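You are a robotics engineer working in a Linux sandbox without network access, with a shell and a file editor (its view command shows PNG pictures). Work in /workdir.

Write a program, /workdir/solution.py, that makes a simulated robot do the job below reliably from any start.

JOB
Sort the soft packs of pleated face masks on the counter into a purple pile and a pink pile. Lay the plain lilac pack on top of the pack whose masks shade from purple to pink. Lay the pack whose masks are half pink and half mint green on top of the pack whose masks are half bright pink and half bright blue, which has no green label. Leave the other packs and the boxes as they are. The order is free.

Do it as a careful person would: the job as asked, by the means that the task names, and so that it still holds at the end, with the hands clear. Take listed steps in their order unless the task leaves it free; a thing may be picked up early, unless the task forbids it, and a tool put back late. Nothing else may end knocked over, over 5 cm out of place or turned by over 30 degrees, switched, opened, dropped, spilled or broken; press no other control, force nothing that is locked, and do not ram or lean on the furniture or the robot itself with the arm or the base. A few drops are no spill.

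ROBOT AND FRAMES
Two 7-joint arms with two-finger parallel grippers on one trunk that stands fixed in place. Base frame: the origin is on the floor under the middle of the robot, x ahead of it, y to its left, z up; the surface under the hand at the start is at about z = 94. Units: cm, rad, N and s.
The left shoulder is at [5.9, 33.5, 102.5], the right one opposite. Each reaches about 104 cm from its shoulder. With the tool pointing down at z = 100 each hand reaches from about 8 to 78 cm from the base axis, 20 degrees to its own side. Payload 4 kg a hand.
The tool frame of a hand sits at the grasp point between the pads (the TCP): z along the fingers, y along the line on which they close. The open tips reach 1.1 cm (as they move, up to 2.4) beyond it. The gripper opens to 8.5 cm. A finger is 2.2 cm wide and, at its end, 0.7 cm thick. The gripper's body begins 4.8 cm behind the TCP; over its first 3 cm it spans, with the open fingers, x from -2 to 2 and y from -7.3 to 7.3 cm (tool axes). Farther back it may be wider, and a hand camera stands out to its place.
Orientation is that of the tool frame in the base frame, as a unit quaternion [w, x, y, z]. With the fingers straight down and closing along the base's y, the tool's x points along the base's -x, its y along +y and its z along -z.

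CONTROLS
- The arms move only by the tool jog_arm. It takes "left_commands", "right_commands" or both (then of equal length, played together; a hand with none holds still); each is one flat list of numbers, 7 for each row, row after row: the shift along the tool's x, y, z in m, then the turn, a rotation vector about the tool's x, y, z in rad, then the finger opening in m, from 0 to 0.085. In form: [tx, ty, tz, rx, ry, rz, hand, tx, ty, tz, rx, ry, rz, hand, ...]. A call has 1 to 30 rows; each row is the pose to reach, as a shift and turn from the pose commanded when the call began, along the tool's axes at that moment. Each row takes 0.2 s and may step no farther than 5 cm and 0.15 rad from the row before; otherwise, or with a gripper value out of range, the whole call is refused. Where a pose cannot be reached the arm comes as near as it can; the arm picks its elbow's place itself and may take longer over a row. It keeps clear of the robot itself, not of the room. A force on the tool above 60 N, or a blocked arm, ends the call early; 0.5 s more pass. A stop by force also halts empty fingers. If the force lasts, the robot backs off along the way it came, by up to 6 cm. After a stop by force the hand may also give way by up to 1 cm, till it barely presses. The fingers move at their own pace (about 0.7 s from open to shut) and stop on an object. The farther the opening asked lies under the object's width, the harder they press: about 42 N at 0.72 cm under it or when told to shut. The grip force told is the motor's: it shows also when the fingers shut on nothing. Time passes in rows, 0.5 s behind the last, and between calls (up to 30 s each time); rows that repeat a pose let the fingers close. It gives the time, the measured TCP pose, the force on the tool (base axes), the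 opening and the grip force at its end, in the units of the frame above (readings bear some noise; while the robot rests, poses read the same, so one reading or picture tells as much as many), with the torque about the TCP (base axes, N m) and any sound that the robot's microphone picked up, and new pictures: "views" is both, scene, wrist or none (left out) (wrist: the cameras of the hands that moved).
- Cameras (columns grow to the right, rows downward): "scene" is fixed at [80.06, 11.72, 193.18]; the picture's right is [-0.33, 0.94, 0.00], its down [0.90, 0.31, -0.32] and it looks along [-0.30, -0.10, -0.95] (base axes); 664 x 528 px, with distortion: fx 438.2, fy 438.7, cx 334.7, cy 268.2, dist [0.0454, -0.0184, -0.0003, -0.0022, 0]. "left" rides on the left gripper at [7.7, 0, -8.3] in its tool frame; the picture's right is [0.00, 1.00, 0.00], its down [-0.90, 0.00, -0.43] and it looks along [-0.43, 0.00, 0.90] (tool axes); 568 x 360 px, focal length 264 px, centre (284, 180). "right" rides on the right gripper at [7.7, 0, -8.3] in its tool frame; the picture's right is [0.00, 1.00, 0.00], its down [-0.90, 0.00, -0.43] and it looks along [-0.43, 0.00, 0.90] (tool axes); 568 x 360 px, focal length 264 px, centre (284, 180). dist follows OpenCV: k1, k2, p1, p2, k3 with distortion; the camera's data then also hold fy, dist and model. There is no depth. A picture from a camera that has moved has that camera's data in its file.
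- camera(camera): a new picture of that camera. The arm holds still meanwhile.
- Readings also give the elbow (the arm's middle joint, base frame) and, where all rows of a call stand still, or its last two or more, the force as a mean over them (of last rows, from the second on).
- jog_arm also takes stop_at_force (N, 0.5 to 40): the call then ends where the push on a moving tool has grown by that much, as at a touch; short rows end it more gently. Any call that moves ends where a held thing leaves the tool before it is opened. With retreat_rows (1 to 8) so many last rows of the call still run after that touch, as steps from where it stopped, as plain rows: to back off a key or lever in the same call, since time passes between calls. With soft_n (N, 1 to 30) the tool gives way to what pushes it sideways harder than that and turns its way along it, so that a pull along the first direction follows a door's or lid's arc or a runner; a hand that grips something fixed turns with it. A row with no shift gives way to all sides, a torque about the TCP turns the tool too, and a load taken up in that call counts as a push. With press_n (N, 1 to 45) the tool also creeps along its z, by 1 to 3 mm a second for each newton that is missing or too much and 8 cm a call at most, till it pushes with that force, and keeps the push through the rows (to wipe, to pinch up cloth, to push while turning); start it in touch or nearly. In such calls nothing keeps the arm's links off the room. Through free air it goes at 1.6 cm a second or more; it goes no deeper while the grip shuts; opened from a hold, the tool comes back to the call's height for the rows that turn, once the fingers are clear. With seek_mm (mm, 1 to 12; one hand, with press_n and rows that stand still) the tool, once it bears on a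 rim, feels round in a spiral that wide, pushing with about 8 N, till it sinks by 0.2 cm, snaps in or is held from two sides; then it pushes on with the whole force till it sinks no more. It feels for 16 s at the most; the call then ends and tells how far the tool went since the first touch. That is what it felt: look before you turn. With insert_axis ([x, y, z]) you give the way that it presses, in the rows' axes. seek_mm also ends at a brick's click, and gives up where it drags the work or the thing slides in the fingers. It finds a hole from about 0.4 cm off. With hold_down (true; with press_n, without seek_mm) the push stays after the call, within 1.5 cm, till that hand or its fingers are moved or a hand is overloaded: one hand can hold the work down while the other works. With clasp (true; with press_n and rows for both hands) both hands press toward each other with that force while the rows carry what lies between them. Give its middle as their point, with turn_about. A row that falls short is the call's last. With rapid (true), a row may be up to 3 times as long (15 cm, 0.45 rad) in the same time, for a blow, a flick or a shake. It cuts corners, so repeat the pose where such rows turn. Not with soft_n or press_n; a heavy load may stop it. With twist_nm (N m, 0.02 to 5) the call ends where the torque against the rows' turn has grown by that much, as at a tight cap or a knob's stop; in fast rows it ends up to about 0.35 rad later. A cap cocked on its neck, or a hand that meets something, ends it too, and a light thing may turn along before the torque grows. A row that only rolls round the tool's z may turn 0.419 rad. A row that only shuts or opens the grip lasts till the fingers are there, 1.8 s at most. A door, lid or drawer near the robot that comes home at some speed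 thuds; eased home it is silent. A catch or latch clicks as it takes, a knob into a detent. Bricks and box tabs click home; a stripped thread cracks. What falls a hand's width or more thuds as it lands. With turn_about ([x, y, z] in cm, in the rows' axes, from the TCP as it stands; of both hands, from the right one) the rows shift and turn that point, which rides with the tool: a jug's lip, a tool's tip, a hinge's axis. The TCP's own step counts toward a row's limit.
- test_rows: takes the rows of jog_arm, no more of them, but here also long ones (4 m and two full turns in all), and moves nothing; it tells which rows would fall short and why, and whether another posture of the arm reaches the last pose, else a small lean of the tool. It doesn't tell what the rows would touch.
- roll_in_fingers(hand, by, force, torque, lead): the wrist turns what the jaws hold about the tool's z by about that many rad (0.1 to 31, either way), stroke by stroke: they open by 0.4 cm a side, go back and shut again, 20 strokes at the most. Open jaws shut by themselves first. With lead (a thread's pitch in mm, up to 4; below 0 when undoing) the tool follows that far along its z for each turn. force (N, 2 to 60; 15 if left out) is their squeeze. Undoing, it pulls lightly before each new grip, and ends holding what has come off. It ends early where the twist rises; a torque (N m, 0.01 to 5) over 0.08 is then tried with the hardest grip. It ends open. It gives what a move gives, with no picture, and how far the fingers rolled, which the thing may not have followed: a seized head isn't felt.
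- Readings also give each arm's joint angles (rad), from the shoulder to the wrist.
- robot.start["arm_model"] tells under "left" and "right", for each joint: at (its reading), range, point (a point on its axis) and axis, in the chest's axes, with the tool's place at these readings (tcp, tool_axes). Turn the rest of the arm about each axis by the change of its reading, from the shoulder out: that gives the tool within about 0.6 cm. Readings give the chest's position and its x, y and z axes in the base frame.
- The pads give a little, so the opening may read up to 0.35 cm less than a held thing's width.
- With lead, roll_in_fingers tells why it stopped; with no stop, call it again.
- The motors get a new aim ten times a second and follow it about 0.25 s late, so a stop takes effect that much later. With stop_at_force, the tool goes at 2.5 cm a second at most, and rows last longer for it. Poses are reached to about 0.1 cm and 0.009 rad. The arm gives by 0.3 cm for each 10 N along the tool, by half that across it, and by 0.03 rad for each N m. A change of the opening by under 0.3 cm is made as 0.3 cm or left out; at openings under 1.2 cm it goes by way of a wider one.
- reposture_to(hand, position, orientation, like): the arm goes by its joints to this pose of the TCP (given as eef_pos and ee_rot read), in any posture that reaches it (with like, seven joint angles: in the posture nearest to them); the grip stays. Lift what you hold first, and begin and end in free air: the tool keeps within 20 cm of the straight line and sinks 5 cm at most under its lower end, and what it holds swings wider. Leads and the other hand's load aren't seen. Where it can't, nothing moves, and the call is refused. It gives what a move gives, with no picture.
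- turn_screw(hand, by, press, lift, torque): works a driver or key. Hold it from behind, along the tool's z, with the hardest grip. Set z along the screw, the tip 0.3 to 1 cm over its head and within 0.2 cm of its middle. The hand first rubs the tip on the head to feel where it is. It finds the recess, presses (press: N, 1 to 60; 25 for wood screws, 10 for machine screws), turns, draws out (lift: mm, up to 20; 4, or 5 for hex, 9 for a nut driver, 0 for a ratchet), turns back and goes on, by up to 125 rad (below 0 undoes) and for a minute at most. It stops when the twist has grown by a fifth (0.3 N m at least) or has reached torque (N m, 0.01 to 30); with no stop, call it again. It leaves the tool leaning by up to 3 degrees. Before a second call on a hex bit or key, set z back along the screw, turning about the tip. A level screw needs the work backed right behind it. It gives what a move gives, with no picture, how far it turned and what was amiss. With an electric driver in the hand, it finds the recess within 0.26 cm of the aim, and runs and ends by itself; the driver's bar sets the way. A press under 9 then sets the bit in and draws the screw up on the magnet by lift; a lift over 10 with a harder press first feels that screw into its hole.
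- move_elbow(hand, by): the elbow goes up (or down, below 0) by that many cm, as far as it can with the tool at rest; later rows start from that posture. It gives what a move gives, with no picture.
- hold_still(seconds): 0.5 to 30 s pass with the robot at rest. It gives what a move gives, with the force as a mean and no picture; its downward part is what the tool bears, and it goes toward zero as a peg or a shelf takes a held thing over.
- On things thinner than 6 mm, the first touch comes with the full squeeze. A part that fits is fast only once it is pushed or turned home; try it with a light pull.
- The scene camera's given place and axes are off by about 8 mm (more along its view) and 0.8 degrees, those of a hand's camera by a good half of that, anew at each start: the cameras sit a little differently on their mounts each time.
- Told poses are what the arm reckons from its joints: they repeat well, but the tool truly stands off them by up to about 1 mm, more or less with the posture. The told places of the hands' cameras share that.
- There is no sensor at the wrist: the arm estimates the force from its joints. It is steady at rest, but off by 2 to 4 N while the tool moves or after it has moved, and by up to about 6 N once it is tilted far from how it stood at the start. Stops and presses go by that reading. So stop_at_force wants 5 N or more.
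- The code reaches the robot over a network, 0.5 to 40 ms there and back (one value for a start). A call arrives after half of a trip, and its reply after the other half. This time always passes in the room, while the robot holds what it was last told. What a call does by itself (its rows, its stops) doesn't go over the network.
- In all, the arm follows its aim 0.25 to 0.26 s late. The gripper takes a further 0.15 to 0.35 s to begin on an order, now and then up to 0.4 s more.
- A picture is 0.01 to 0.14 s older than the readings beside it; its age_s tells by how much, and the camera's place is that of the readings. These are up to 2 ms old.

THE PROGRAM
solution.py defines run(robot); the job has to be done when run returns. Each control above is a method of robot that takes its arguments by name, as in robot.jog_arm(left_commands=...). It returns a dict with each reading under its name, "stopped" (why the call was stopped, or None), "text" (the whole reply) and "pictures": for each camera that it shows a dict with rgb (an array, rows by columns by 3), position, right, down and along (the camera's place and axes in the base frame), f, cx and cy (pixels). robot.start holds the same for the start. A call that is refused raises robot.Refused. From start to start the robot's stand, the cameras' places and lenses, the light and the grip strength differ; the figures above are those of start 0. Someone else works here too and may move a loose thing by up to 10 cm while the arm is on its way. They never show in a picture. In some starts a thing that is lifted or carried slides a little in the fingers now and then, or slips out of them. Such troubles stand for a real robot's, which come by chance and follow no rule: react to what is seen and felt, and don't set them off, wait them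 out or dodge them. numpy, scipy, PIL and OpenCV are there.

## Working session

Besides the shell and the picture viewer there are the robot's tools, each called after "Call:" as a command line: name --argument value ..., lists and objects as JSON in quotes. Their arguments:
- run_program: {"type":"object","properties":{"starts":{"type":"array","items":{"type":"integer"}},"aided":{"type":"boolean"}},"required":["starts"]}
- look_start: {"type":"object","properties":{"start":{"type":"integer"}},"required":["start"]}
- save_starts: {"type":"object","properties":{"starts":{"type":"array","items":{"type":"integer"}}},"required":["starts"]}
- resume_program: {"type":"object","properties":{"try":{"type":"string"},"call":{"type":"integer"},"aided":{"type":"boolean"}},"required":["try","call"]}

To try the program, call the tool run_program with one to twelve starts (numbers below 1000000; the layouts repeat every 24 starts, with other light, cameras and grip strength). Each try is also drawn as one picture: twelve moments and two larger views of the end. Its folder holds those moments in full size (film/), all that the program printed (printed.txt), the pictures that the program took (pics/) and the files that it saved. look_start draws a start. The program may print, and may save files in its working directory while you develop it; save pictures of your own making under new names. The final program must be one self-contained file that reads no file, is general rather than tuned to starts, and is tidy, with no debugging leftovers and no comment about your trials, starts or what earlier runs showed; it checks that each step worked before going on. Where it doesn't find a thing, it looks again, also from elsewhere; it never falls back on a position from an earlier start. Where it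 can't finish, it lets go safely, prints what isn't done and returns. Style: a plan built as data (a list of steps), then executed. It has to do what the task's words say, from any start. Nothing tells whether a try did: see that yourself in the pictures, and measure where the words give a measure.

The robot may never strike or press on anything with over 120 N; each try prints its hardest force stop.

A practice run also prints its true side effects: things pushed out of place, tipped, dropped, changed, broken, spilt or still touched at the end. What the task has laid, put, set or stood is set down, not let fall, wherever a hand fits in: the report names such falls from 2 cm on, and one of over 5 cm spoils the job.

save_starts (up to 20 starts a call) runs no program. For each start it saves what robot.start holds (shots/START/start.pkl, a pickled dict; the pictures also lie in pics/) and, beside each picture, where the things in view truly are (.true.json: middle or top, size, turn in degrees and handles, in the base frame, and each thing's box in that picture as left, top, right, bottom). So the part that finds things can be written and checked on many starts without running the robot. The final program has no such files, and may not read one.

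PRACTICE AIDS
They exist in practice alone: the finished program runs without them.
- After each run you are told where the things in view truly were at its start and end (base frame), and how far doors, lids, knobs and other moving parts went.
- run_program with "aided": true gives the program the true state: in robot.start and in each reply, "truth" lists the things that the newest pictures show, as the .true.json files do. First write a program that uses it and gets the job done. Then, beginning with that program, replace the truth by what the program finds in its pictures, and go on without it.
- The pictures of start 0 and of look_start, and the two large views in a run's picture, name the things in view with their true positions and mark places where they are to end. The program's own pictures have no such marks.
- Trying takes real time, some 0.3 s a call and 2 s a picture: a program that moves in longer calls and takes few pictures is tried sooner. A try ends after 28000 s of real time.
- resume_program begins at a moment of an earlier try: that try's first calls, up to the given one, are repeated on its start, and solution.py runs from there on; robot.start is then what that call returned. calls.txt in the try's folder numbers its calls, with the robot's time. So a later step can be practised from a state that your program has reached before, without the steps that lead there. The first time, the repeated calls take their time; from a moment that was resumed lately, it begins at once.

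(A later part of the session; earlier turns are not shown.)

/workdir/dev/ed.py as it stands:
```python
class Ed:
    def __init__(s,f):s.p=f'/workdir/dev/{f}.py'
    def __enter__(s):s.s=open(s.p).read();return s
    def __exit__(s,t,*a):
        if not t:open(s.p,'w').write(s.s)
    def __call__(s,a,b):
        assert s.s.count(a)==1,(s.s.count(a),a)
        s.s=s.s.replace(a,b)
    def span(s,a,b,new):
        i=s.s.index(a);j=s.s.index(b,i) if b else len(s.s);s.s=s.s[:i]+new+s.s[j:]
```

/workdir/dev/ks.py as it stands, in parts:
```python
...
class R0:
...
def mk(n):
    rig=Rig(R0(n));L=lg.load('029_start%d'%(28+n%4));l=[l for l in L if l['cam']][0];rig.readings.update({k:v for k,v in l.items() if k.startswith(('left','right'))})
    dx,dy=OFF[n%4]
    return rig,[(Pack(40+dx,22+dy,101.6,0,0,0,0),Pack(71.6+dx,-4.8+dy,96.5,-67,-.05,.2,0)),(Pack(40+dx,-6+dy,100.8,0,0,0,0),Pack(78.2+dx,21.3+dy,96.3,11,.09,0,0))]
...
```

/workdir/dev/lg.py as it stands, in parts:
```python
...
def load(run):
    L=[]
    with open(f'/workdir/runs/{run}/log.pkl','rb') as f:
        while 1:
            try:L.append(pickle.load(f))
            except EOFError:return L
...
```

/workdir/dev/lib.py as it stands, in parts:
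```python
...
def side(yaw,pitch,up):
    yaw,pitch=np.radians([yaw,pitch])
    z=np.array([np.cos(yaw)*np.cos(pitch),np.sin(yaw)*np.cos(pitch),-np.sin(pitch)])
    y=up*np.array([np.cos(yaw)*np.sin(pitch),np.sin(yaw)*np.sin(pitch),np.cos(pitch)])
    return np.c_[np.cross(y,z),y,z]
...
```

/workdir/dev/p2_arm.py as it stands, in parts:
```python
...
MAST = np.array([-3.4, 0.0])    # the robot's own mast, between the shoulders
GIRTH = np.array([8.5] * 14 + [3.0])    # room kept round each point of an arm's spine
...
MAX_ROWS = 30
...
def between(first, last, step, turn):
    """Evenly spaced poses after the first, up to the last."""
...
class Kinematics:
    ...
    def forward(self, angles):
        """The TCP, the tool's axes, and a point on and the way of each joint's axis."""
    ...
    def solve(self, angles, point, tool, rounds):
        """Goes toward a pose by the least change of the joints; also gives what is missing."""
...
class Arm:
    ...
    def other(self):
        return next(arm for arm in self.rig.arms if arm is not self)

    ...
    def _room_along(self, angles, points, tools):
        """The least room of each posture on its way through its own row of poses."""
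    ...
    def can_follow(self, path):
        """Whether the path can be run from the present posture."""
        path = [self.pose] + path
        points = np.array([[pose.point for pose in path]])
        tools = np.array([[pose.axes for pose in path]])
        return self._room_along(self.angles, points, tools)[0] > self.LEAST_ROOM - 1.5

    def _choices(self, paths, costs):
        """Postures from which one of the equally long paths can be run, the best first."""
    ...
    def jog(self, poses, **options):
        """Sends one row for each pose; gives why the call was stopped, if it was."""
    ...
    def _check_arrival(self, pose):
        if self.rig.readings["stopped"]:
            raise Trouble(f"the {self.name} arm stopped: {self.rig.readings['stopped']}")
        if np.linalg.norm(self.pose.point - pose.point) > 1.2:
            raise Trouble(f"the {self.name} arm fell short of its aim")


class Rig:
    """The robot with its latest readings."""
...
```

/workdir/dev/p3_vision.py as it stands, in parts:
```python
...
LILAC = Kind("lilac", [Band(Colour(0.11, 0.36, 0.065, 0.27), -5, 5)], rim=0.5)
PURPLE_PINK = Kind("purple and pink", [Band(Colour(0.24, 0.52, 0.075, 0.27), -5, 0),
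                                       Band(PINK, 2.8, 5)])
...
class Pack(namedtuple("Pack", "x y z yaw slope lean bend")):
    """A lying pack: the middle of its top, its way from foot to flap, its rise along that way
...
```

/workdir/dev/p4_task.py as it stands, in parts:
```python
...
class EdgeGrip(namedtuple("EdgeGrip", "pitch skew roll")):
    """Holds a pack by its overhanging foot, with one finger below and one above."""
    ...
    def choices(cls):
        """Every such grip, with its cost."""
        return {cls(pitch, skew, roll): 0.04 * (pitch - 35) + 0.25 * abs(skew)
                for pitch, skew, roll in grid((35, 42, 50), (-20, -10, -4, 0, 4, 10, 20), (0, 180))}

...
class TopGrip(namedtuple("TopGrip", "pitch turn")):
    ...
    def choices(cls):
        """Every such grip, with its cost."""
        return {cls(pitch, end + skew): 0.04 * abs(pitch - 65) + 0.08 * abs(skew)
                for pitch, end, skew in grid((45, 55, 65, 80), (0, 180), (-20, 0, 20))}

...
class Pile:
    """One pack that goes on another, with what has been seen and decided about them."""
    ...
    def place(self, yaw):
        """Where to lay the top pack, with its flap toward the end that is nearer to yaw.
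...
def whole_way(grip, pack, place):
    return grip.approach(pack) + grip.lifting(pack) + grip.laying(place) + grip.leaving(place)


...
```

```bash
cd /workdir/dev && cat ks.py vt.py vt2.py cam.py | cut -c1-220; nproc
```

```text
import sys;sys.path.insert(0,'/workdir/dev')
from cam import load
for f in('p1_head','p3_vision','p2_arm','p4_task'):exec(open(f'/workdir/dev/{f}.py').read())
import lg
LEAN=0;mount_error=lambda*a:np.zeros(3)
OFF=[(0,0),(-5,-5),(5,-5),(0,-5)]
class R0:
    def __init__(s,n):s.start=load(n)
def mk(n):
    rig=Rig(R0(n));L=lg.load('029_start%d'%(28+n%4));l=[l for l in L if l['cam']][0];rig.readings.update({k:v for k,v in l.items() if k.startswith(('left','right'))})
    dx,dy=OFF[n%4]
    return rig,[(Pack(40+dx,22+dy,101.6,0,0,0,0),Pack(71.6+dx,-4.8+dy,96.5,-67,-.05,.2,0)),(Pack(40+dx,-6+dy,100.8,0,0,0,0),Pack(78.2+dx,21.3+dy,96.3,11,.09,0,0))]
def room(arm,path):
    c=arm._choices([path],[0])
    if not c:return -1
    A=np.array([x.angles for x in c]);P=np.array([[p.point for p in path]]*len(A));Tt=np.array([[p.axes for p in path]]*len(A))
    return arm._room_along(A,P,Tt).max()
def job(a):
    n,i=a;rig,J=mk(n);arm=rig.arms[i];top,pl=J[i];o=[]
    for skew,turn in((0,0),(0,8),(0,-8),(10,0),(-10,0)):
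        o.append(f'{n} {arm.name} skew{skew} turn{turn} '+' | '.join(' '.join('%4.1f'%room(arm,whole_way(EdgeGrip(p,skew,r),top,pl._replace(yaw=pl.yaw+turn))) for p in(35,42,50)) for r in(0,180)))
    return '\n'.join(o)
if __name__=='__main__':
    from multiprocessing import Pool
    print(*Pool().map(job,[(n,i) for i in(0,1) for n in range(4)]),sep='\n')
from ds import *
import time
for f in('p1_head','p3_vision','p2_arm'):exec(open(f'/workdir/dev/{f}.py').read())
class R0:
    def __init__(s,n):s.start=load(n)
@functools.cache
def kin(n):
    s=load(n);return {h:Kinematics(s['arm_model'][h],np.array(s['chest position']),np.array(s['chest axes'])) for h in SIDE}
def tool(l,h):return Pose(np.array(l[h+'_eef_pos']),Rotation.from_quat(np.roll(l[h+'_ee_rot'],-1)).as_matrix(),l[h+'_opening'])
def view(n,l):
    B=[];sh=0
    for h in SIDE:
        t=tool(l,h);r=2.4-1.3*(t.opening/8.5)**2
        B+=[(t.point+t.axes@(0,s*(t.opening/2+y),r-z),rad) for s in(-1,1) for y,z,rad in((.4,.5,1),(.5,1.7,1.2),(.8,3,1.5),(1.5,5,2.2))]
        if h==l['cam']:sh=t.axes@mount(n,h)
        else:B+=[(p,6.5) for p in kin(n)[h].spine(np.array([l[h+'_joint angles']]))[0][:-1]]
    return View(l['pic'],sh,B)
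KN={'lilac':LILAC,'pg':PINK_MINT,'pp':PURPLE_PINK,'pb':PINK_BLUE}
def groups(L):
    G=[]
    for i,l in enumerate(L):
        if l['cam']=='scene' and i+2<len(L) and L[i+2]['cam']=='right':G.append(L[i:i+3])
    return G
def turned(p):
    m=p.at(sum(MASKS));return Pack(*m,p.yaw+180,-p.slope,-p.lean,0)
def nerr(n,k,p):
    x,y,z,yaw,*_=NOM[k];d=np.array(p[:3])-(x+OFF[n%4][0],y+OFF[n%4][1],z)
    return [d@heading(yaw),d@heading(yaw+90),d[2],wrap(p.yaw-yaw),*p[4:]]
def stats(D):
    for k,v in D.items():v=np.array(v);print(k,len(v),v.mean(0),'sd',v.std(0),'maxdev',np.abs(v-v.mean(0)).max(0)[:4],'min',v[:,-1].min().round(2))
if __name__=='__main__':
    D={};seen=set();t0=time.time()
    for r in RUNS[::-1]:
        n=int(r.split('start')[1]);L=lload(r)
        if n in seen or L[0]['step']!='survey':continue
        seen.add(n);G=groups(L);V=[view(n,l) for l in G[0]];F={}
        for k,kind in KN.items():
            p,s=find_pack(kind,V[1:])
            if k=='lilac' and abs(wrap(p.yaw))>90:p,s=find_pack(kind,V[1:],turned(p))
            F[k]=p;D.setdefault('survey '+k,[]).append(nerr(n,k,p)+[s])
        Rr=[g for g in G if g[0]['step']=='reach']
        for k,c,gs in(('lilac',1,Rr[:2]),('pg',2,Rr[2:4])):
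            if len(gs)<2 or 'yaw' not in T(gs[1][c],KN[k].name):print('skip',r,k);continue
            H=[view(n,l) for l in gs[0]];N=view(n,gs[1][c]);foot=plane(n,k,np.array(-12.5),0)
            p,s=find_pack(KN[k],H[1:],F[k]);D.setdefault('hover '+k,[]).append([*(p.at(-12.5)-foot),wrap(p.yaw),*p[4:],s])
            p,s=fit_foot(KN[k],[H[c],N],p);D.setdefault('foot '+k,[]).append([*(p.at(-12.5)-foot),wrap(p.yaw),*p[4:],s])
    stats(D);print((time.time()-t0)/len(seen))
from vt import *
def draw(v,l,kind,packs,c,half=9,size=320):
    u,w,d=v.project(c);k=size/2/(half*v.focal/d);M=np.array([[k,0,size/2-k*u],[0,k,size/2-k*w]])
    e=np.zeros(v.free.shape+(3,));
    for i,b in enumerate(kind.bands):e[...,i]=v.evidence(b.colour)*100+100
    e[...,2]=e[...,0];out=[]
    for im in(l['pic']['rgb'][...,::-1],e.astype('uint8')):
        im=cv2.warpAffine(np.ascontiguousarray(im),M,(size,size))
        for p,col in zip(packs,((0,255,255),(0,0,255))):
            a=np.linspace(*MASKS,12);P=p.at(np.r_[a,a[::-1]],np.repeat([-MASKS_HALF_WIDTH,MASKS_HALF_WIDTH],12));uv=np.array(v.project(P)[:2]).T@M[:,:2].T+M[:,2]
            cv2.polylines(im,[(uv*8).astype('int32')],True,col,1,cv2.LINE_AA,3)
        out.append(im)
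    return out
def cases():
    if os.path.exists('/tmp/cases.pkl'):return pickle.load(open('/tmp/cases.pkl','rb'))
    C=[];seen=set()
    for r in RUNS[::-1]:
        n=int(r.split('start')[1]);L=lload(r)
        if n in seen or L[0]['step']!='survey':continue
        seen.add(n);Rr=[g for g in groups(L) if g[0]['step']=='reach']
        for k,c,gs in(('lilac',1,Rr[:2]),('pg',2,Rr[2:4])):
            if len(gs)==2:C.append((n,k,gs[0][c],gs[1][c]))
    pickle.dump(C,open('/tmp/cases.pkl','wb'));return C
if __name__=='__main__':
    ims=[];D={}
    for n,k,lh,ln in cases():
        x,y,z,*_=NOM[k];t=Pack(x+OFF[n%4][0],y+OFF[n%4][1],z,0,0,0,0);H,N=view(n,lh),view(n,ln)
        p,s=fit_foot(KN[k],[H,N],t._replace(x=t.x+.3));e=p.at(-12.5)-t.at(-12.5)
        D.setdefault(k,[]).append([*e,p.yaw,*p[4:],s]);D.setdefault(k+str(n%4),[]).append([*e,p.yaw,*p[4:],s])
        if n in(21,36):ims+=draw(H,lh,KN[k],[p,t],t.at(-9))+draw(N,ln,KN[k],[p,t],t.at(-9),11)
    stats(dict(sorted(D.items())));mont(ims,4,1.2)
import numpy as np,pickle,cv2
def load(s): return pickle.load(open(f'/workdir/shots/{s}/start.pkl','rb'))
def K(p): return np.array([[p['f'],0,p['cx']],[0,p.get('fy',p['f']),p['cy']],[0,0,1.]])
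def ray(p,uv):
    n=cv2.undistortPoints(np.array(uv,float).reshape(-1,1,2),K(p),np.array(p.get('dist',[0]*5),float)).reshape(-1,2)
    d=np.c_[n,np.ones(len(n))]@np.array([p['right'],p['down'],p['along']])
    return d/np.linalg.norm(d,axis=1)[:,None]
def proj(p,P):
    c=(np.asarray(P,float).reshape(-1,3)-p['position'])@np.array([p['right'],p['down'],p['along']]).T
    x,y=c[:,0]/c[:,2],c[:,1]/c[:,2];k1,k2,p1,p2,k3=p.get('dist',[0]*5);r=x*x+y*y
    g=1+k1*r+k2*r*r+k3*r**3
    return np.c_[(x*g+2*p1*x*y+p2*(r+2*x*x))*p['f']+p['cx'],(y*g+p1*(r+2*y*y)+2*p2*x*y)*p.get('fy',p['f'])+p['cy']]
def tri(obs):
    A=0;b=0
    for p,uv in obs:
        d=ray(p,uv)[0];M=np.eye(3)-np.outer(d,d);A=A+M;b=b+M@np.array(p['position'])
    return np.linalg.solve(A,b)
def atz(p,uv,z):
    d=ray(p,uv);return p['position']+d*((z-p['position'][2])/d[:,2])[:,None]
def ortho(p,z,x0=-10,x1=110,y0=-65,y1=65,k=6):
    X,Y=np.meshgrid(np.arange(x1,x0,-1/k),np.arange(y1,y0,-1/k),indexing='ij')
    uv=proj(p,np.c_[X.ravel(),Y.ravel(),np.full(X.size,z)]).reshape(X.shape+(2,)).astype(np.float32)
    return cv2.remap(p['rgb'],uv,None,cv2.INTER_CUBIC)
if __name__=='__main__':
    P={s:load(s)['pictures']['scene'] for s in range(12)}
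    b=tri([(P[0],(386,131)),(P[1],(902-664,160)),(P[4],(909-664,602-528)),(P[9],(523,711-528)),(P[11],(1662-1328,1000-528))]);print(b)
    for z in (80,100,120,140,160): print(z,proj(P[0],[b[0],b[1],z]),proj(P[9],[b[0],b[1],z]))
    im=ortho(P[0],94).copy()
    for x in range(-10,111,10):cv2.line(im,(0,(110-x)*6),(780,(110-x)*6),(255,255,0),1);cv2.putText(im,str(x),(0,(110-x)*6),0,.4,(255,0,0))
    for y in range(-60,61,10):cv2.line(im,((65-y)*6,0),((65-y)*6,720),(255,255,0),1);cv2.putText(im,str(y),((65-y)*6,10),0,.4,(255,0,0))
    b=cv2.resize(load(23)['pictures']['scene']['rgb'],(905,720),interpolation=cv2.INTER_CUBIC)
    cv2.imwrite('dev/v.png',np.hstack([im,b])[...,::-1])
2
```

```bash
cd /workdir/dev && cat > ks4.py <<'E'
"""why does the re-check after the hover fail"""
from ks import *
np.set_printoptions(precision=2,suppress=True,linewidth=200)
def parts(J,angles,other):
    spine=J.spine(angles);joints=np.minimum(angles-J.low,J.high-angles);joints[:,3]*=2.5
    _,s,u,_,l,w,_=angles.T
    dc=np.hypot([s,s,w],[w,np.cos(u),np.cos(l)])
    apart=np.linalg.norm(spine[:,:,None]-other,axis=3)-GIRTH-GIRTH[:,None]
    return np.array([12*joints.min(1),.5+8*dc.min(0),np.linalg.norm(spine[...,:2]-MAST,axis=2).min(1)-9,np.linalg.norm(spine[:,4,:2]-MAST,axis=1)-16,spine[:,4:10,2].min(1)-108,apart.min((1,2))])[:,0]
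def walk(arm,path,angles=None,verbose=True):
    angles=arm.angles if angles is None else angles;other=arm.other.spine;prev=arm.pose;rows=[]
    for k,pose in enumerate(path):
        worst=None
        for p in between(prev,pose,4,.2):
            angles,miss=arm.joints.solve(angles,p.point[None],p.axes[None],3);r=np.r_[parts(arm.joints,angles,other),-miss[0]]
            worst=r if worst is None else np.minimum(worst,r)
        prev=pose
        if verbose:print(k,pose.point,angles[0],worst)
if __name__=='__main__':
    n=53;rig=Rig(R0(n));L=lg.load('039_start53');arm=rig.arms[0]
    print(arm.joints.low,arm.joints.high)
    for i,g in((4,EdgeGrip(42,0,180)),(10,EdgeGrip(50,0,180))):
        rig.readings.update({k:v for k,v in L[i].items() if k.startswith(('left','right'))})
        pile=Pile(LILAC,PURPLE_PINK);pile.bottom=Pack(66.5,-9.8,96.6,113.2,.08,-.21,-.33);aim=pile.place(-67)
        top=Pack(34.9,16.7,102,-.5,0,.01,-.1)
        print(arm.angles,arm.can_follow(whole_way(g,top,aim)))
        walk(arm,whole_way(g,top,aim))
E
python3 ks4.py; grep -n reposture ../runs/039_start53/calls.txt | cut -c1-330 | head -6
```

```text
[-3.05 -2.2  -3.05  0.03 -3.05 -2.04 -3.05] [3.05 2.2  3.05 2.53 3.05 2.04 3.05]
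[[ 2.02 -0.35  0.06  1.96  0.81  1.84 -0.3 ]] False
0 [ 22.82  16.81 120.63] [ 2.03 -0.35  0.06  1.94  0.81  1.85 -0.29] [ 2.35  8.96  8.3  32.42 33.36 39.06 -0.  ]
1 [ 27.85  20.76 110.13] [ 2.   -0.45  0.18  2.33  0.88  1.57 -0.42] [ 3.14  9.04  9.54 33.72 22.86 39.17 -0.  ]
2 [ 22.82  16.81 108.63] [ 2.03 -0.27  0.07  2.29  0.78  1.54 -0.59] [ 5.91  8.77  8.3  29.31 21.36 35.21 -0.  ]
3 [ 22.82  16.81 103.23] [ 2.03 -0.17  0.08  2.43  0.8   1.36 -0.75] [ 2.98  8.59  8.29 25.31 15.96 34.31 -0.  ]
4 [ 26.62  16.77 103.23] [ 1.96 -0.21  0.2   2.45  0.92  1.27 -0.65] [ 2.33  8.51  9.36 26.74 15.96 34.82 -0.  ]
5 [ 24.73  16.79 106.73] [ 2.   -0.24  0.11  2.37  0.85  1.44 -0.63] [ 4.8   8.68  8.55 28.11 18.65 35.16 -0.  ]
6 [ 25.73  16.78 110.73] [ 1.99 -0.31  0.13  2.27  0.86  1.54 -0.49] [ 6.    8.75  8.68 29.65 20.65 35.67 -0.  ]
7 [ 28.61  16.75 114.61] [ 1.97 -0.34  0.17  2.21  0.96  1.59 -0.39] [ 5.41  8.84  9.06 31.66 23.75 37.03 -0.  ]
8 [ 32.5   16.72 118.48] [ 1.95 -0.38  0.24  2.16  1.08  1.59 -0.27] [ 5.38  8.84  9.88 33.02 25.88 38.93 -0.  ]
9 [ 36.36  16.69 122.27] [ 1.92 -0.39  0.3   2.13  1.23  1.56 -0.2 ] [ 5.54  8.75 11.07 33.87 27.41 40.76 -0.  ]
10 [ 41.23  16.64 128.05] [ 1.89 -0.4   0.4   2.03  1.38  1.5  -0.07] [ 6.05  8.54 12.78 34.41 29.29 43.13 -0.  ]
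11 [ 68.98 -13.04 119.36] [ 3.05 -0.71  2.4   1.27  2.15 -0.5   0.02] [ 0.    2.8  16.11 32.64 19.39 31.71 -0.88]
12 [ 68.78 -12.58 116.17] [ 3.02 -0.76  2.32  1.35  2.09 -0.44  0.16] [ 0.47  5.81 24.83 35.68 16.21 32.42 -0.  ]
13 [ 67.07  -8.59 114.24] [ 3.04 -0.64  2.5   1.37  2.24 -0.57 -0.06] [ 0.16  6.53 24.82 32.17 17.56 33.63 -0.  ]
14 [ 65.57  -5.09 111.33] [ 3.05 -0.58  2.61  1.4   2.36 -0.66 -0.18] [ 0.    7.44 24.82 30.43 19.34 36.14 -0.5 ]
15 [ 64.31  -2.15 107.36] [ 3.02 -0.58  2.62  1.48  2.38 -0.65 -0.14] [ 0.16  7.47 24.82 30.51 17.58 38.88 -0.  ]
16 [ 63.47  -0.18 103.32] [ 2.98 -0.6   2.61  1.57  2.36 -0.6  -0.05] [ 0.62  7.3  24.83 31.32 14.4  41.69 -0.  ]
17 [ 63.07   0.74 100.77] [ 2.94 -0.63  2.57  1.63  2.32 -0.55  0.04] [ 1.39  7.2  24.85 33.56 11.85 44.73 -0.  ]
18 [ 63.31   0.19 101.51] [ 2.96 -0.62  2.58  1.6   2.33 -0.57  0.01] [ 1.13  7.23 24.84 33.02 12.59 44.03 -0.  ]
19 [ 63.49  -0.24 101.92] [ 3.05 -0.59  2.77  1.37  2.79 -0.81 -0.53] [  0.     7.73  24.82  30.59  16.    46.28 -10.17]
20 [ 60.65   6.38 102.32] [ 2.99 -0.52  2.66  1.5   2.78 -0.81 -0.43] [ 0.    8.19 24.82 29.57 19.18 46.25 -2.48]
21 [ 60.27   7.27 118.58] [ 2.86 -0.38  2.59  1.28  2.65 -1.1  -0.47] [ 1.1   7.99 24.84 27.33 22.05 44.68 -0.  ]
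[[ 2.01 -0.39  0.14  1.91  0.73  1.81 -0.2 ]] False
0 [ 23.02  16.8  120.  ] [ 2.01 -0.38  0.15  1.88  0.74  1.81 -0.18] [ 2.81  8.97  9.19 33.55 33.62 39.29 -0.  ]
1 [ 28.05  20.76 109.5 ] [ 1.99 -0.5   0.29  2.26  0.83  1.53 -0.27] [ 3.61  9.05 10.58 34.95 25.23 39.42 -0.  ]
2 [ 23.02  16.8  108.  ] [ 2.02 -0.33  0.18  2.24  0.73  1.48 -0.44] [ 6.44  8.81  9.19 31.79 23.73 35.44 -0.  ]
3 [ 23.02  16.8  102.6 ] [ 2.01 -0.26  0.21  2.39  0.76  1.3  -0.57] [ 4.2   8.59  9.18 28.68 18.33 34.53 -0.  ]
4 [ 26.82  16.77 102.6 ] [ 1.96 -0.28  0.33  2.4   0.86  1.22 -0.46] [ 3.99  8.38 10.84 29.59 18.33 35.32 -0.  ]
5 [ 24.73  16.79 106.73] [ 2.01 -0.24  0.11  2.37  0.85  1.45 -0.64] [ 4.33  8.6   8.55 28.11 18.57 35.16 -0.  ]
6 [ 25.73  16.78 110.73] [ 2.   -0.31  0.13  2.27  0.86  1.54 -0.49] [ 5.97  8.75  8.68 29.65 20.65 35.67 -0.  ]
7 [ 28.61  16.75 114.61] [ 1.98 -0.35  0.17  2.21  0.96  1.59 -0.39] [ 5.37  8.83  9.06 31.67 23.75 37.03 -0.  ]
8 [ 32.5   16.72 118.48] [ 1.95 -0.38  0.24  2.16  1.08  1.59 -0.27] [ 5.33  8.83  9.88 33.03 25.88 38.93 -0.  ]
9 [ 36.36  16.69 122.27] [ 1.93 -0.39  0.31  2.13  1.23  1.57 -0.2 ] [ 5.49  8.74 11.07 33.89 27.41 40.76 -0.  ]
10 [ 41.23  16.64 128.05] [ 1.9  -0.4   0.41  2.03  1.38  1.51 -0.07] [ 5.99  8.53 12.78 34.46 29.29 43.13 -0.  ]
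11 [ 68.98 -13.04 119.36] [ 3.05 -0.71  2.41  1.27  2.14 -0.5   0.03] [ 0.    2.52 16.11 32.45 19.39 31.71 -1.14]
12 [ 68.78 -12.58 116.17] [ 3.02 -0.76  2.33  1.35  2.09 -0.44  0.16] [ 0.43  5.78 24.83 35.57 16.21 32.42 -0.  ]
13 [ 67.07  -8.59 114.24] [ 3.04 -0.64  2.51  1.37  2.23 -0.57 -0.06] [ 0.12  6.52 24.82 32.08 17.56 33.63 -0.  ]
14 [ 65.57  -5.09 111.33] [ 3.05 -0.58  2.62  1.4   2.36 -0.66 -0.18] [ 0.    7.45 24.82 30.4  19.34 36.14 -0.69]
15 [ 64.31  -2.15 107.36] [ 3.03 -0.57  2.63  1.48  2.37 -0.66 -0.14] [ 0.13  7.47 24.82 30.46 17.58 38.88 -0.  ]
16 [ 63.47  -0.18 103.32] [ 2.98 -0.6   2.61  1.57  2.35 -0.61 -0.05] [ 0.6   7.3  24.83 31.26 14.4  41.69 -0.  ]
17 [ 63.07   0.74 100.77] [ 2.94 -0.63  2.57  1.63  2.31 -0.55  0.04] [ 1.36  7.2  24.85 33.49 11.85 44.73 -0.  ]
18 [ 63.31   0.19 101.51] [ 2.96 -0.62  2.59  1.6   2.33 -0.57  0.01] [ 1.11  7.23 24.84 32.96 12.59 44.03 -0.  ]
19 [ 63.49  -0.24 101.92] [ 3.05 -0.59  2.77  1.37  2.79 -0.81 -0.53] [  0.     7.73  24.82  30.57  16.    46.35 -10.21]
20 [ 60.65   6.38 102.32] [ 2.99 -0.52  2.66  1.5   2.78 -0.81 -0.43] [ 0.    8.19 24.82 29.56 19.18 46.27 -2.51]
21 [ 60.27   7.27 118.58] [ 2.86 -0.38  2.59  1.28  2.65 -1.1  -0.47] [ 1.09  7.99 24.84 27.32 22.05 44.68 -0.  ]
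1:1 5.9 s reposture_to
2:2 10.8 s reposture_to
5:5 19.5 s reposture_to
8:8 24.6 s reposture_to
11:11 32.6 s reposture_to
14:14 37.3 s reposture_to
```

```bash
cd /workdir/dev && cat > ks5.py <<'E'
from ks4 import *
for n in range(48,56):
    L=lg.load('039_start%d'%n)
    for h in('left','right'):
        o=[];last=None
        for i,l in enumerate(L):
            q=np.array(l[h+'_joint angles'])
            if last is not None and np.abs(q-last).max()>.02 and l['step'] in('choose_grip','lift','carry','lay','let_go'):o.append((l['step'][:5],q))
            last=q
        print(n,h[0],*[f'{a}{b}' for a,b in o if a!='let_g'][-4:],[f'{b}' for a,b in o if a=='let_g'][0])
E
python3 ks5.py | sort -k2,2 -s
```

```text
48 l choos[ 1.35 -0.5  -0.02  1.92 -2.46 -1.56  0.25] lift[ 1.23 -0.41  0.27  2.07 -1.81 -0.99  0.11] carry[ 2.93 -0.85  2.18  1.13 -0.58  0.55 -0.22] lay[ 2.75 -0.76  2.35  1.49 -0.45  0.59 -0.2 ] [ 3.02 -0.71  2.57  1.21 -0.15  0.89 -0.59]
49 l choos[ 2.12 -0.33  0.14  1.92  0.82  1.88 -0.33] lift[ 1.98 -0.4   0.47  2.05  1.4   1.58 -0.12] carry[ 2.92 -1.24  1.31  1.26  1.26  0.61  1.63] lay[ 2.63 -1.28  1.43  1.62  1.23  0.78  1.62] [ 2.83 -1.14  1.48  1.33  1.09  1.12  1.69]
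50 l choos[ 1.61 -0.4   0.16  1.96  0.9   1.49  0.09] lift[ 1.47 -0.24  0.53  1.95  1.38  0.98  0.03] carry[ 0.5   0.95  0.73  0.7   1.31 -1.16 -0.18] lay[ 0.54  0.91  0.84  1.18  1.55 -1.32  0.14] [ 0.57  0.97  0.97  0.83  1.78 -1.44 -0.26]
51 l choos[ 1.75 -0.34  0.08  1.93  0.85  1.66 -0.11] lift[ 1.62 -0.33  0.45  2.01  1.4   1.2  -0.02] carry[ 3.06 -0.87  2.24  1.03  2.6  -0.53 -0.3 ] lay[ 2.87 -0.8   2.38  1.43  2.73 -0.55 -0.28] [ 3.06 -0.77  2.49  1.2   3.06 -0.81 -0.66]
52 l choos[ 1.37 -0.5   0.    1.93  0.68  1.55  0.24] lift[ 1.25 -0.39  0.27  2.06  1.33  1.04  0.08] carry[ 2.94 -0.84  2.2   1.13  2.54 -0.56 -0.21] lay[ 2.76 -0.78  2.37  1.46  2.68 -0.62 -0.17] [ 3.06 -0.71  2.65  1.19  2.92 -0.92 -0.52]
53 l choos[ 0.2  -0.42 -0.46  1.78  0.21  1.22 -0.67] lift[ 0.19 -0.4  -0.48  1.89  0.18  1.14 -0.7 ] carry[ 0.26  0.71 -0.4   0.68 -0.12  1.27  0.66] lay[ 0.34  0.8  -0.32  0.92 -0.02  1.09  0.62] [ 0.27  0.68 -0.39  0.72 -0.12  1.24  0.63]
54 l choos[ 1.69 -0.4   0.31  1.88  0.81  1.5   0.19] lift[ 1.56 -0.25  0.59  1.95  1.41  1.02  0.01] carry[ 0.51  0.95  0.75  0.7   1.3  -1.16 -0.2 ] lay[ 0.55  0.93  0.88  1.17  1.51 -1.34  0.13] [ 0.56  0.99  0.99  0.79  1.77 -1.45 -0.28]
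55 l choos[-0.8   0.41 -2.69  1.94  0.98  1.83 -0.24] lift[-0.87  0.46 -2.29  1.97  1.56  1.52 -0.07] carry[-0.1   1.29 -1.82  1.05  1.27  0.62  1.75] lay[-0.39  1.28 -1.68  1.44  1.28  0.8   1.59] [-0.17  1.16 -1.62  1.11  1.13  1.17  1.69]
48 r choos[ 1.69 -0.13  0.17  1.74  0.72  1.5   0.03] lift[ 1.38 -0.06  0.2   1.82  1.29  1.12 -0.05] carry[0.81 1.06 0.03 0.31 0.9  0.77 0.62] lay[0.95 0.84 0.09 1.13 0.92 0.64 0.22] [ 0.78  0.98 -0.21  0.64  0.62  1.08  0.74]
49 r choos[ 1.76 -0.2  -0.15  1.96  0.88  1.71 -0.34] lift[ 1.44 -0.17  0.13  1.94  1.28  1.32 -0.13] carry[0.9  0.78 0.21 0.9  1.06 0.55 0.27] lay[1.04 0.7  0.22 1.45 1.04 0.5  0.01] [ 0.77  0.77 -0.15  1.07  0.64  0.89  0.59]
50 r choos[ 1.33 -0.22 -0.12  1.99  0.96  1.34 -0.07] lift[ 1.   -0.05  0.06  1.85  1.3   0.96 -0.04] carry[ 0.7   1.15 -0.14  0.1   0.89  0.78  0.84] lay[0.82 0.85 0.05 1.13 0.91 0.56 0.32] [ 0.66  1.   -0.26  0.6   0.61  1.06  0.84]
51 r choos[ 1.58 -0.23 -0.11  1.99  0.93  1.54 -0.21] lift[ 1.28 -0.12  0.15  1.91  1.3   1.15 -0.1 ] carry[0.78 0.9  0.07 0.65 1.   0.6  0.44] lay[0.92 0.77 0.12 1.3  1.   0.53 0.14] [ 0.7   0.88 -0.22  0.87  0.65  0.95  0.68]
52 r choos[ 0.32 -0.2  -0.91  1.73  0.51  1.31  0.27] lift[ 0.24 -0.01 -0.9   1.79  1.28  1.09 -0.06] carry[ 0.72  1.12 -0.76  0.3   1.71  0.88  0.55] lay[ 0.58  1.   -0.83  1.09  1.65  1.07  0.05] [ 0.62  1.1  -0.96  0.62  1.34  1.27  0.57]
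53 r choos[ 1.76 -0.21 -0.06  1.9   0.79  1.67 -0.24] lift[ 1.53 -0.2   0.19  1.97  1.3   1.27 -0.11] carry[0.92 0.78 0.26 0.88 1.   0.55 0.3 ] lay[1.06 0.69 0.25 1.46 0.99 0.47 0.07] [ 0.78  0.76 -0.12  1.07  0.6   0.88  0.63]
54 r lift[ 1.17 -0.06  0.22  1.86  1.31  0.97 -0.05] carry[ 0.71  1.16 -0.03  0.07  0.78  0.79  0.84] lay[0.94 0.86 0.29 1.11 0.62 0.51 0.47] lay[0.73 1.17 0.21 0.04 0.54 0.83 0.85] [ 0.74  1.   -0.01  0.58  0.39  1.05  0.89]
55 r choos[ 1.58 -0.23 -0.11  1.97  0.93  1.56 -0.2 ] lift[ 1.28 -0.12  0.15  1.9   1.3   1.16 -0.07] carry[0.77 0.9  0.07 0.63 0.97 0.61 0.49] lay[0.9  0.74 0.12 1.33 0.98 0.49 0.18] [ 0.67  0.85 -0.23  0.9   0.63  0.93  0.74]
```

```bash
cd /workdir/dev && python3 - <<'E'
from ed import Ed
with Ed('p2_arm') as R:
    R('''    def solve(self, angles, point, tool, rounds):''','''    def slopes(self, tcp, points, axes):
        """How the tool shifts and turns with each joint."""
        return np.dstack([np.cross(axes, tcp[:, None] - points), self.TURN_WEIGHT * axes])

    def swivel(self, angles):
        """The unit change of the joints that swings the elbow and leaves the tool at rest."""
        tcp, _, points, axes = self.forward(angles)
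        return np.linalg.svd(self.slopes(tcp, points, axes))[0][..., -1]

    def solve(self, angles, point, tool, rounds):''')
    R('''            slopes = np.dstack([np.cross(axes, tcp[:, None] - points), self.TURN_WEIGHT * axes])
''','''            slopes = self.slopes(tcp, points, axes)
''')
    R('''        """Postures from which one of the equally long paths can be run, the best first."""
''','''        """Postures from which one of the equally long paths can be run, the best first.

        As the arm picks its elbow's place itself, each is tried with the elbow to either side.
        """
''')
    R('''            room = self._room_along(angles, points[found], tools[found])
''','''            swivel = self.ELBOW_PLAY * self.joints.swivel(angles)
            room = np.minimum(self._room_along(angles - swivel, points[found], tools[found]),
                              self._room_along(angles + swivel, points[found], tools[found]))
''')
    R('''    SEEDS = 1000
''','''    SEEDS = 1000
    ELBOW_PLAY = 0.15
''')
    R('''            piece = poses[first:first + MAX_ROWS]
            self.jog(piece, **options)
            self._check_arrival(piece[-1])
''','''            if self.jog(poses[first:first + MAX_ROWS], **options):
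                break
        self._check_arrival(poses[-1])
''')
    R("pose.point) > 1.2:","pose.point) > 1.5:")
with Ed('p4_task') as R:
    R("DRAPE = [(15.5, 23, 15),","DRAPE = [(14.5, 23, 12),")
E
cat > ks3.py <<'E'
from ks import *
import time
np.set_printoptions(precision=2,suppress=True,linewidth=200)
def job(a):
    n,i=a;rig,J=mk(n);arm=rig.arms[i];o=[];rg=np.random.default_rng(n)
    for k in range(3):
        G,C=zip(*EdgeGrip.choices().items());paths=[whole_way(g,*J[i]) for g in G];t=time.time();c=arm._choices(paths,C)[0];t=time.time()-t
        P=[whole_way(G[c.number],*[Pack(*rg.normal(p,(.5,.5,.4,1.5,0,0,0))) for p in J[i]]) for _ in range(40)]
        r=arm._room_along(rg.normal(c.angles,.05,(40,7)),np.array([[p.point for p in path] for path in P]),np.array([[p.axes for p in path] for path in P]))
        o.append(f'{n} {arm.name} {np.array(G[c.number])} {np.percentile(r,[0,10,50])} {c.angles} {t:.1f}')
    return '\n'.join(o)
from multiprocessing import Pool
print(*Pool().map(job,[(n,i) for i in(0,1) for n in range(4)]),sep='\n')
E
OMP_NUM_THREADS=1 python3 ks3.py
```

```text
0 left [ 50   0 180] [0.44 0.82 1.49] [-1.07  0.53 -2.81  1.95  0.87  1.79 -0.06] 6.1
0 left [ 50   0 180] [0.48 0.91 1.59] [-1.08  0.53 -2.81  1.95  0.87  1.78 -0.06] 6.6
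0 left [ 50   0 180] [0.76 0.93 1.51] [ 0.51 -0.56 -0.3   1.95  0.34  1.23  0.74] 5.6
1 left [ 42   0 180] [-9.    1.53  1.68] [ 0.11 -0.76 -0.61  1.95  0.12  1.18  0.84] 7.3
1 left [ 42   0 180] [-9.    1.34  1.65] [ 0.12 -0.76 -0.61  1.95  0.12  1.18  0.83] 7.4
1 left [ 50   0 180] [-9.   -9.    2.23] [-0.92  0.38 -2.81  1.9   0.8   1.81 -0.23] 5.6
2 left [ 50   0 180] [-9.   -9.    2.39] [-1.    0.43 -2.54  1.87  0.94  1.61  0.04] 6.9
2 left [ 50   0 180] [-9.   -9.    2.28] [-0.99  0.43 -2.54  1.87  0.94  1.62  0.03] 7.7
2 left [ 50   0 180] [-9.   -9.    2.34] [-1.01  0.43 -2.55  1.87  0.93  1.61  0.04] 7.9
3 left [ 35   4 180] [-9.   -9.    1.65] [ 0.16 -0.64 -0.72  2.    0.4   1.08  0.55] 7.8
3 left [50  0  0] [-9.   -9.    3.19] [-0.94  0.42 -2.67  1.89 -2.26 -1.73 -0.11] 8.4
3 left [50  0  0] [-9.  -9.   2.8] [-0.97  0.42 -2.68  1.89 -2.27 -1.72 -0.1 ] 8.4
0 right [50  0  0] [-0.5   0.51  1.85] [ 0.36 -0.16 -0.93  1.72  0.56  1.34  0.19] 7.6
0 right [50  0  0] [-0.06  1.25  2.22] [ 0.29 -0.17 -0.97  1.72  0.54  1.33  0.22] 7.8
0 right [50  0  0] [-9.    1.    1.97] [ 0.31 -0.17 -0.96  1.72  0.55  1.33  0.21] 7.9
1 right [50  0  0] [0.44 1.4  2.32] [ 0.54 -0.34 -0.74  1.82  0.45  1.37  0.25] 8.6
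1 right [50  0  0] [0.82 1.74 2.72] [ 0.5  -0.36 -0.76  1.82  0.43  1.36  0.28] 8.6
1 right [50  0  0] [0.79 1.93 2.7 ] [ 0.57 -0.33 -0.72  1.82  0.46  1.38  0.23] 8.2
2 right [35  0  0] [1.08 3.18 3.99] [ 0.53 -0.29 -0.69  1.97  0.79  1.14  0.09] 7.9
2 right [35  0  0] [2.85 3.19 4.14] [ 0.6  -0.27 -0.65  1.97  0.81  1.17  0.06] 7.9
2 right [35  0  0] [-9.   -9.    1.47] [ 0.33 -0.34 -0.79  1.96  0.71  1.07  0.19] 8.3
3 right [35  0  0] [-0.43  1.15  2.7 ] [ 1.85 -0.21  0.09  1.98  0.95  1.61 -0.28] 8.5
3 right [35  0  0] [-0.21  1.05  2.72] [ 1.64 -0.2  -0.07  1.98  0.93  1.56 -0.25] 8.6
3 right [35  0  0] [-0.33  1.38  2.54] [ 1.7  -0.2  -0.03  1.98  0.94  1.58 -0.25] 8.8
```

```bash
cd /workdir && for n in 48 49 50 51 52 53 54 55; do echo $n $((n%4)); grep -B1 -A1 "take jog" runs/039_start$n/trace.txt | grep fit | cut -c1-150; done
```

```text
48 0
   fit 7 lilac [ 39.7  22.4 102.1   0.4] [-0.02 -0.02 -0.05  9.    0.78  0.58] foot [ 27.17  22.35 102.5 ]
   fit 10 lilac [ 39.6  22.3 102.1  -0.7] [-0.02 -0.02 -0.05  9.    0.78  0.47] foot [ 27.15  22.45 102.5 ]
   fit 12 lilac [ 39.8  22.1 101.2  -0. ] [-0.02 -0.05 -0.05  9.    0.66  0.61] foot [ 27.28  22.09 101.66]
   fit 34 pink and green [ 39.8  -5.9 101.1  -0.1] [-0.07 -0.05  0.15  9.    0.71  0.76] foot [ 27.35  -5.84 101.3 ]
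   fit 37 pink and green [ 39.8  -5.9 101.1  -0.5] [-0.07 -0.05  0.15  9.    0.71  0.72] foot [ 27.35  -5.8  101.3 ]
   fit 39 pink and green [ 39.8  -5.7 101.    1.9] [-0.07 -0.    0.15  9.    0.55  0.5 ] foot [ 27.32  -6.16 101.28]
49 1
   fit 14 lilac [ 34.8  17.  101.8  -0.1] [ 0.02 -0.01 -0.09  9.    0.77  0.61] foot [ 22.33  16.98 101.92]
   fit 17 lilac [ 34.6  17.1 101.8   0.1] [ 0.02 -0.01 -0.09  9.    0.74  0.59] foot [ 22.13  17.05 101.92]
   fit 19 lilac [ 34.8  17.6 101.5   2.9] [ 0.02  0.03 -0.09  9.    0.57  0.64] foot [ 22.3   17.   101.67]
   fit 41 pink and green [ 35.2 -11.  100.6  -0.2] [-0.04 -0.05 -0.03  9.    0.71  0.76] foot [ 22.7  -10.92 101.23]
   fit 44 pink and green [ 35.5 -10.9 100.6  -0.7] [-0.04 -0.05 -0.03  9.    0.76  0.72] foot [ 22.96 -10.72 101.23]
   fit 46 pink and green [ 35.4 -11.3 100.4  -3.2] [-0.04 -0.1  -0.03  9.    0.7   0.57] foot [ 22.9  -10.56 101.05]
50 2
   fit 8 lilac [ 44.8  17.  102.2   0.6] [-0.01  0.01 -0.04  9.    0.85  0.61] foot [ 32.31  16.86 102.52]
   fit 11 lilac [ 44.5  17.  102.2  -0.1] [-0.01  0.01 -0.04  9.    0.8   0.6 ] foot [ 32.02  16.99 102.52]
   fit 13 lilac [ 44.8  17.4 101.3   2.2] [-0.01  0.03 -0.04  9.    0.69  0.73] foot [ 32.31  16.95 101.67]
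   fit 35 pink and green [ 45.3 -10.8 100.2  -0.5] [-0.02 -0.06 -0.09  9.    0.76  0.75] foot [ 32.84 -10.72 100.87]
   fit 38 pink and green [ 45.6 -10.8 100.2  -0.1] [-0.02 -0.06 -0.09  9.    0.71  0.77] foot [ 33.15 -10.76 100.87]
   fit 40 pink and green [ 45.4 -11.1 100.4  -3.1] [-0.02 -0.08 -0.09  9.    0.68  0.54] foot [ 32.96 -10.46 101.03]
51 3
   fit 7 lilac [ 40.1  17.  101.7  -0.4] [ 0.03  0.02 -0.11  9.    0.76  0.58] foot [ 27.57  17.11 101.75]
   fit 10 lilac [ 40.1  17.1 101.7  -0. ] [ 0.03  0.02 -0.11  9.    0.82  0.57] foot [ 27.57  17.12 101.75]
   fit 12 lilac [ 39.8  17.3 101.8   0.8] [ 0.03  0.01 -0.11  9.    0.66  0.67] foot [ 27.27  17.1  101.85]
   fit 34 pink and green [ 40.3 -11.3 100.1  -0.5] [-0.01 -0.08 -0.13  9.    0.72  0.75] foot [ 27.8  -11.19 100.84]
   fit 37 pink and green [ 40.5 -11.  100.1  -0.2] [-0.01 -0.08 -0.13  9.    0.67  0.71] foot [ 28.07 -10.95 100.84]
   fit 39 pink and green [ 40.3 -11.5 100.4  -4. ] [-0.01 -0.11 -0.13  9.    0.62  0.58] foot [ 27.84 -10.63 101.1 ]
52 0
   fit 9 lilac [ 39.8  22.  101.8   0.4] [-0.   -0.01 -0.08  9.    0.82  0.6 ] foot [ 27.32  21.94 102.09]
   fit 12 lilac [ 39.8  22.  101.8   0.2] [-0.   -0.01 -0.08  9.    0.85  0.47] foot [ 27.26  21.99 102.09]
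   fit 14 lilac [ 39.8  22.4 101.4   1.8] [-0.    0.02 -0.08  9.    0.62  0.75] foot [ 27.28  21.99 101.73]
   fit 36 pink and green [ 40.1  -6.  100.5  -1. ] [-0.05 -0.07 -0.05  9.    0.74  0.76] foot [ 27.59  -5.83 101.34]
   fit 39 pink and green [ 40.2  -5.9 100.5  -0.9] [-0.05 -0.07 -0.05  9.    0.73  0.74] foot [ 27.7   -5.68 101.34]
   fit 41 pink and green [ 40.2  -5.7 100.3   0.7] [-0.05 -0.06 -0.05  9.    0.57  0.5 ] foot [ 27.7   -5.82 101.16]
53 1
   fit 31 lilac [ 35.1  16.8 101.8  -1.2] [ 0.02  0.04 -0.16  9.    0.7   0.6 ] foot [ 22.62  17.06 102.19]
   fit 52 pink and green [ 35.1 -10.9 100.3  -0. ] [-0.03 -0.04 -0.07  9.    0.71  0.76] foot [ 22.59 -10.91 100.94]
   fit 55 pink and green [ 35.1 -10.8 100.3  -0. ] [-0.03 -0.04 -0.07  9.    0.83  0.72] foot [ 22.58 -10.83 100.94]
   fit 57 pink and green [ 34.9 -10.5 100.6   2. ] [-0.03  0.   -0.07  9.    0.72  0.5 ] foot [ 22.41 -10.92 101.18]
54 2
   fit 7 lilac [ 44.9  16.9 102.1   0.1] [ 0.    0.03 -0.04  9.    0.85  0.6 ] foot [ 32.44  16.9  102.24]
   fit 10 lilac [ 44.7  16.8 102.1  -0. ] [ 0.    0.03 -0.04  9.    0.67  0.6 ] foot [ 32.19  16.76 102.24]
   fit 12 lilac [ 44.8  17.4 101.5   2.1] [ 0.    0.03 -0.04  9.    0.38  0.7 ] foot [ 32.32  16.94 101.62]
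   fit 34 pink and green [ 45.5 -11.1  99.8   0.9] [ 0.02 -0.07 -0.13  9.    0.77  0.69] foot [ 33.05 -11.32 100.18]
   fit 37 pink and green [ 45.7 -11.   99.8   0.1] [ 0.02 -0.07 -0.13  9.    0.65  0.76] foot [ 33.21 -11.04 100.18]
   fit 39 pink and green [ 45.4 -11.2 100.7  -2.8] [ 0.02 -0.08 -0.13  9.    0.75  0.53] foot [ 32.95 -10.58 101.11]
55 3
   fit 8 lilac [ 40.   16.6 102.1  -0.2] [-0.01 -0.   -0.05  9.    0.86  0.64] foot [ 27.51  16.66 102.38]
   fit 11 lilac [ 39.7  16.6 102.1  -0.3] [-0.01 -0.   -0.05  9.    0.76  0.63] foot [ 27.18  16.7  102.38]
   fit 13 lilac [ 40.   17.3 101.4   1.9] [-0.01  0.03 -0.05  9.    0.67  0.68] foot [ 27.48  16.87 101.68]
   fit 35 pink and green [ 40.  -11.1 100.8  -0.2] [-0.04 -0.05  0.14  9.    0.64  0.77] foot [ 27.52 -11.09 100.79]
   fit 38 pink and green [ 40.1 -11.1 100.8  -0.5] [-0.04 -0.05  0.14  9.    0.75  0.66] foot [ 27.66 -10.99 100.79]
   fit 40 pink and green [ 40.2 -11.5 100.8  -3.7] [-0.04 -0.08  0.14  9.    0.77  0.5 ] foot [ 27.75 -10.69 100.73]
```

```bash
cd /workdir/dev && grep -n -A14 "^def carry" p4_old.py; grep -l reposture e*.py x*.py t*.py; python3 - <<'E'
import sys;sys.path.insert(0,'/workdir/dev')
from lg import *
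np.set_printoptions(precision=2)
for r in('039_start53','039_start55'):
  L=load(r)
  for a,b in zip(L,L[1:]):
    if b['control']=='reposture_to':
        for h in('left','right'):
            d=np.abs(np.subtract(a[h+'_joint angles'],b[h+'_joint angles']))
            if d.max()>.05:print(h,round(b['time']-a['time'],1),d,np.linalg.norm(np.subtract(a[h+'_eef_pos'],b[h+'_eef_pos'])).round())
E
```

```text
172:def carry(rig, pile):
173-    pile.bottom = must_find(pile.bottom_kind, take_views(rig), pile.bottom)
174-    pile.yaw += wrap(pile.bottom.yaw - pile.yaw, 180)
175-    pile.place = facing(pile.bottom, pile.yaw)
176-    pile.arm.follow(pile.grip.drape(pile.place)[:1], step=2.5, turn=0.07)
177-    check_hold(pile)
178-    take_views(rig)
179-
180-
181-def drape(rig, pile):
182-    for pose in pile.grip.drape(pile.place)[1:]:
183-        pile.arm.follow([pose], step=1.2)
184-    take_views(rig)
185-
186-
x2.py
x3.py
right 4.9 [0.95 0.85 1.37 0.16 0.14 0.03 1.41] 32.0
left 8.7 [0.44 0.48 1.27 0.89 0.81 0.07 1.4 ] 36.0
left 5.1 [0.44 0.48 1.27 0.89 0.82 0.07 1.4 ] 36.0
left 8.0 [0.43 0.44 1.19 0.84 0.74 0.04 1.29] 36.0
left 4.7 [0.42 0.44 1.19 0.84 0.74 0.04 1.28] 36.0
left 8.2 [0.39 0.44 1.21 0.83 0.74 0.02 1.26] 36.0
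left 4.7 [0.38 0.44 1.2  0.83 0.73 0.02 1.26] 36.0
left 8.0 [0.49 0.44 1.15 0.84 0.75 0.07 1.32] 36.0
left 4.9 [0.49 0.43 1.16 0.85 0.75 0.06 1.32] 36.0
left 7.8 [1.4  0.41 1.79 0.72 0.21 0.55 1.77] 31.0
left 5.1 [1.31 1.52 1.72 0.36 0.11 0.52 0.46] 58.0
right 8.9 [0.22 0.55 1.44 0.71 0.93 0.   1.39] 38.0
right 4.3 [0.64 1.26 1.41 0.05 0.76 0.63 0.52] 57.0
left 4.3 [0.81 0.36 0.07 0.32 0.57 0.06 1.21] 26.0
right 4.7 [0.97 0.89 1.41 0.12 0.14 0.04 1.38] 32.0
left 8.5 [0.7  0.27 1.22 0.93 1.23 0.03 1.53] 34.0
left 3.3 [1.03 0.03 0.2  0.07 0.73 0.49 0.87] 46.0
right 9.1 [0.04 0.54 1.48 0.78 1.06 0.11 1.34] 35.0
right 4.6 [0.76 1.34 1.5  0.17 0.77 0.62 0.43] 58.0
```

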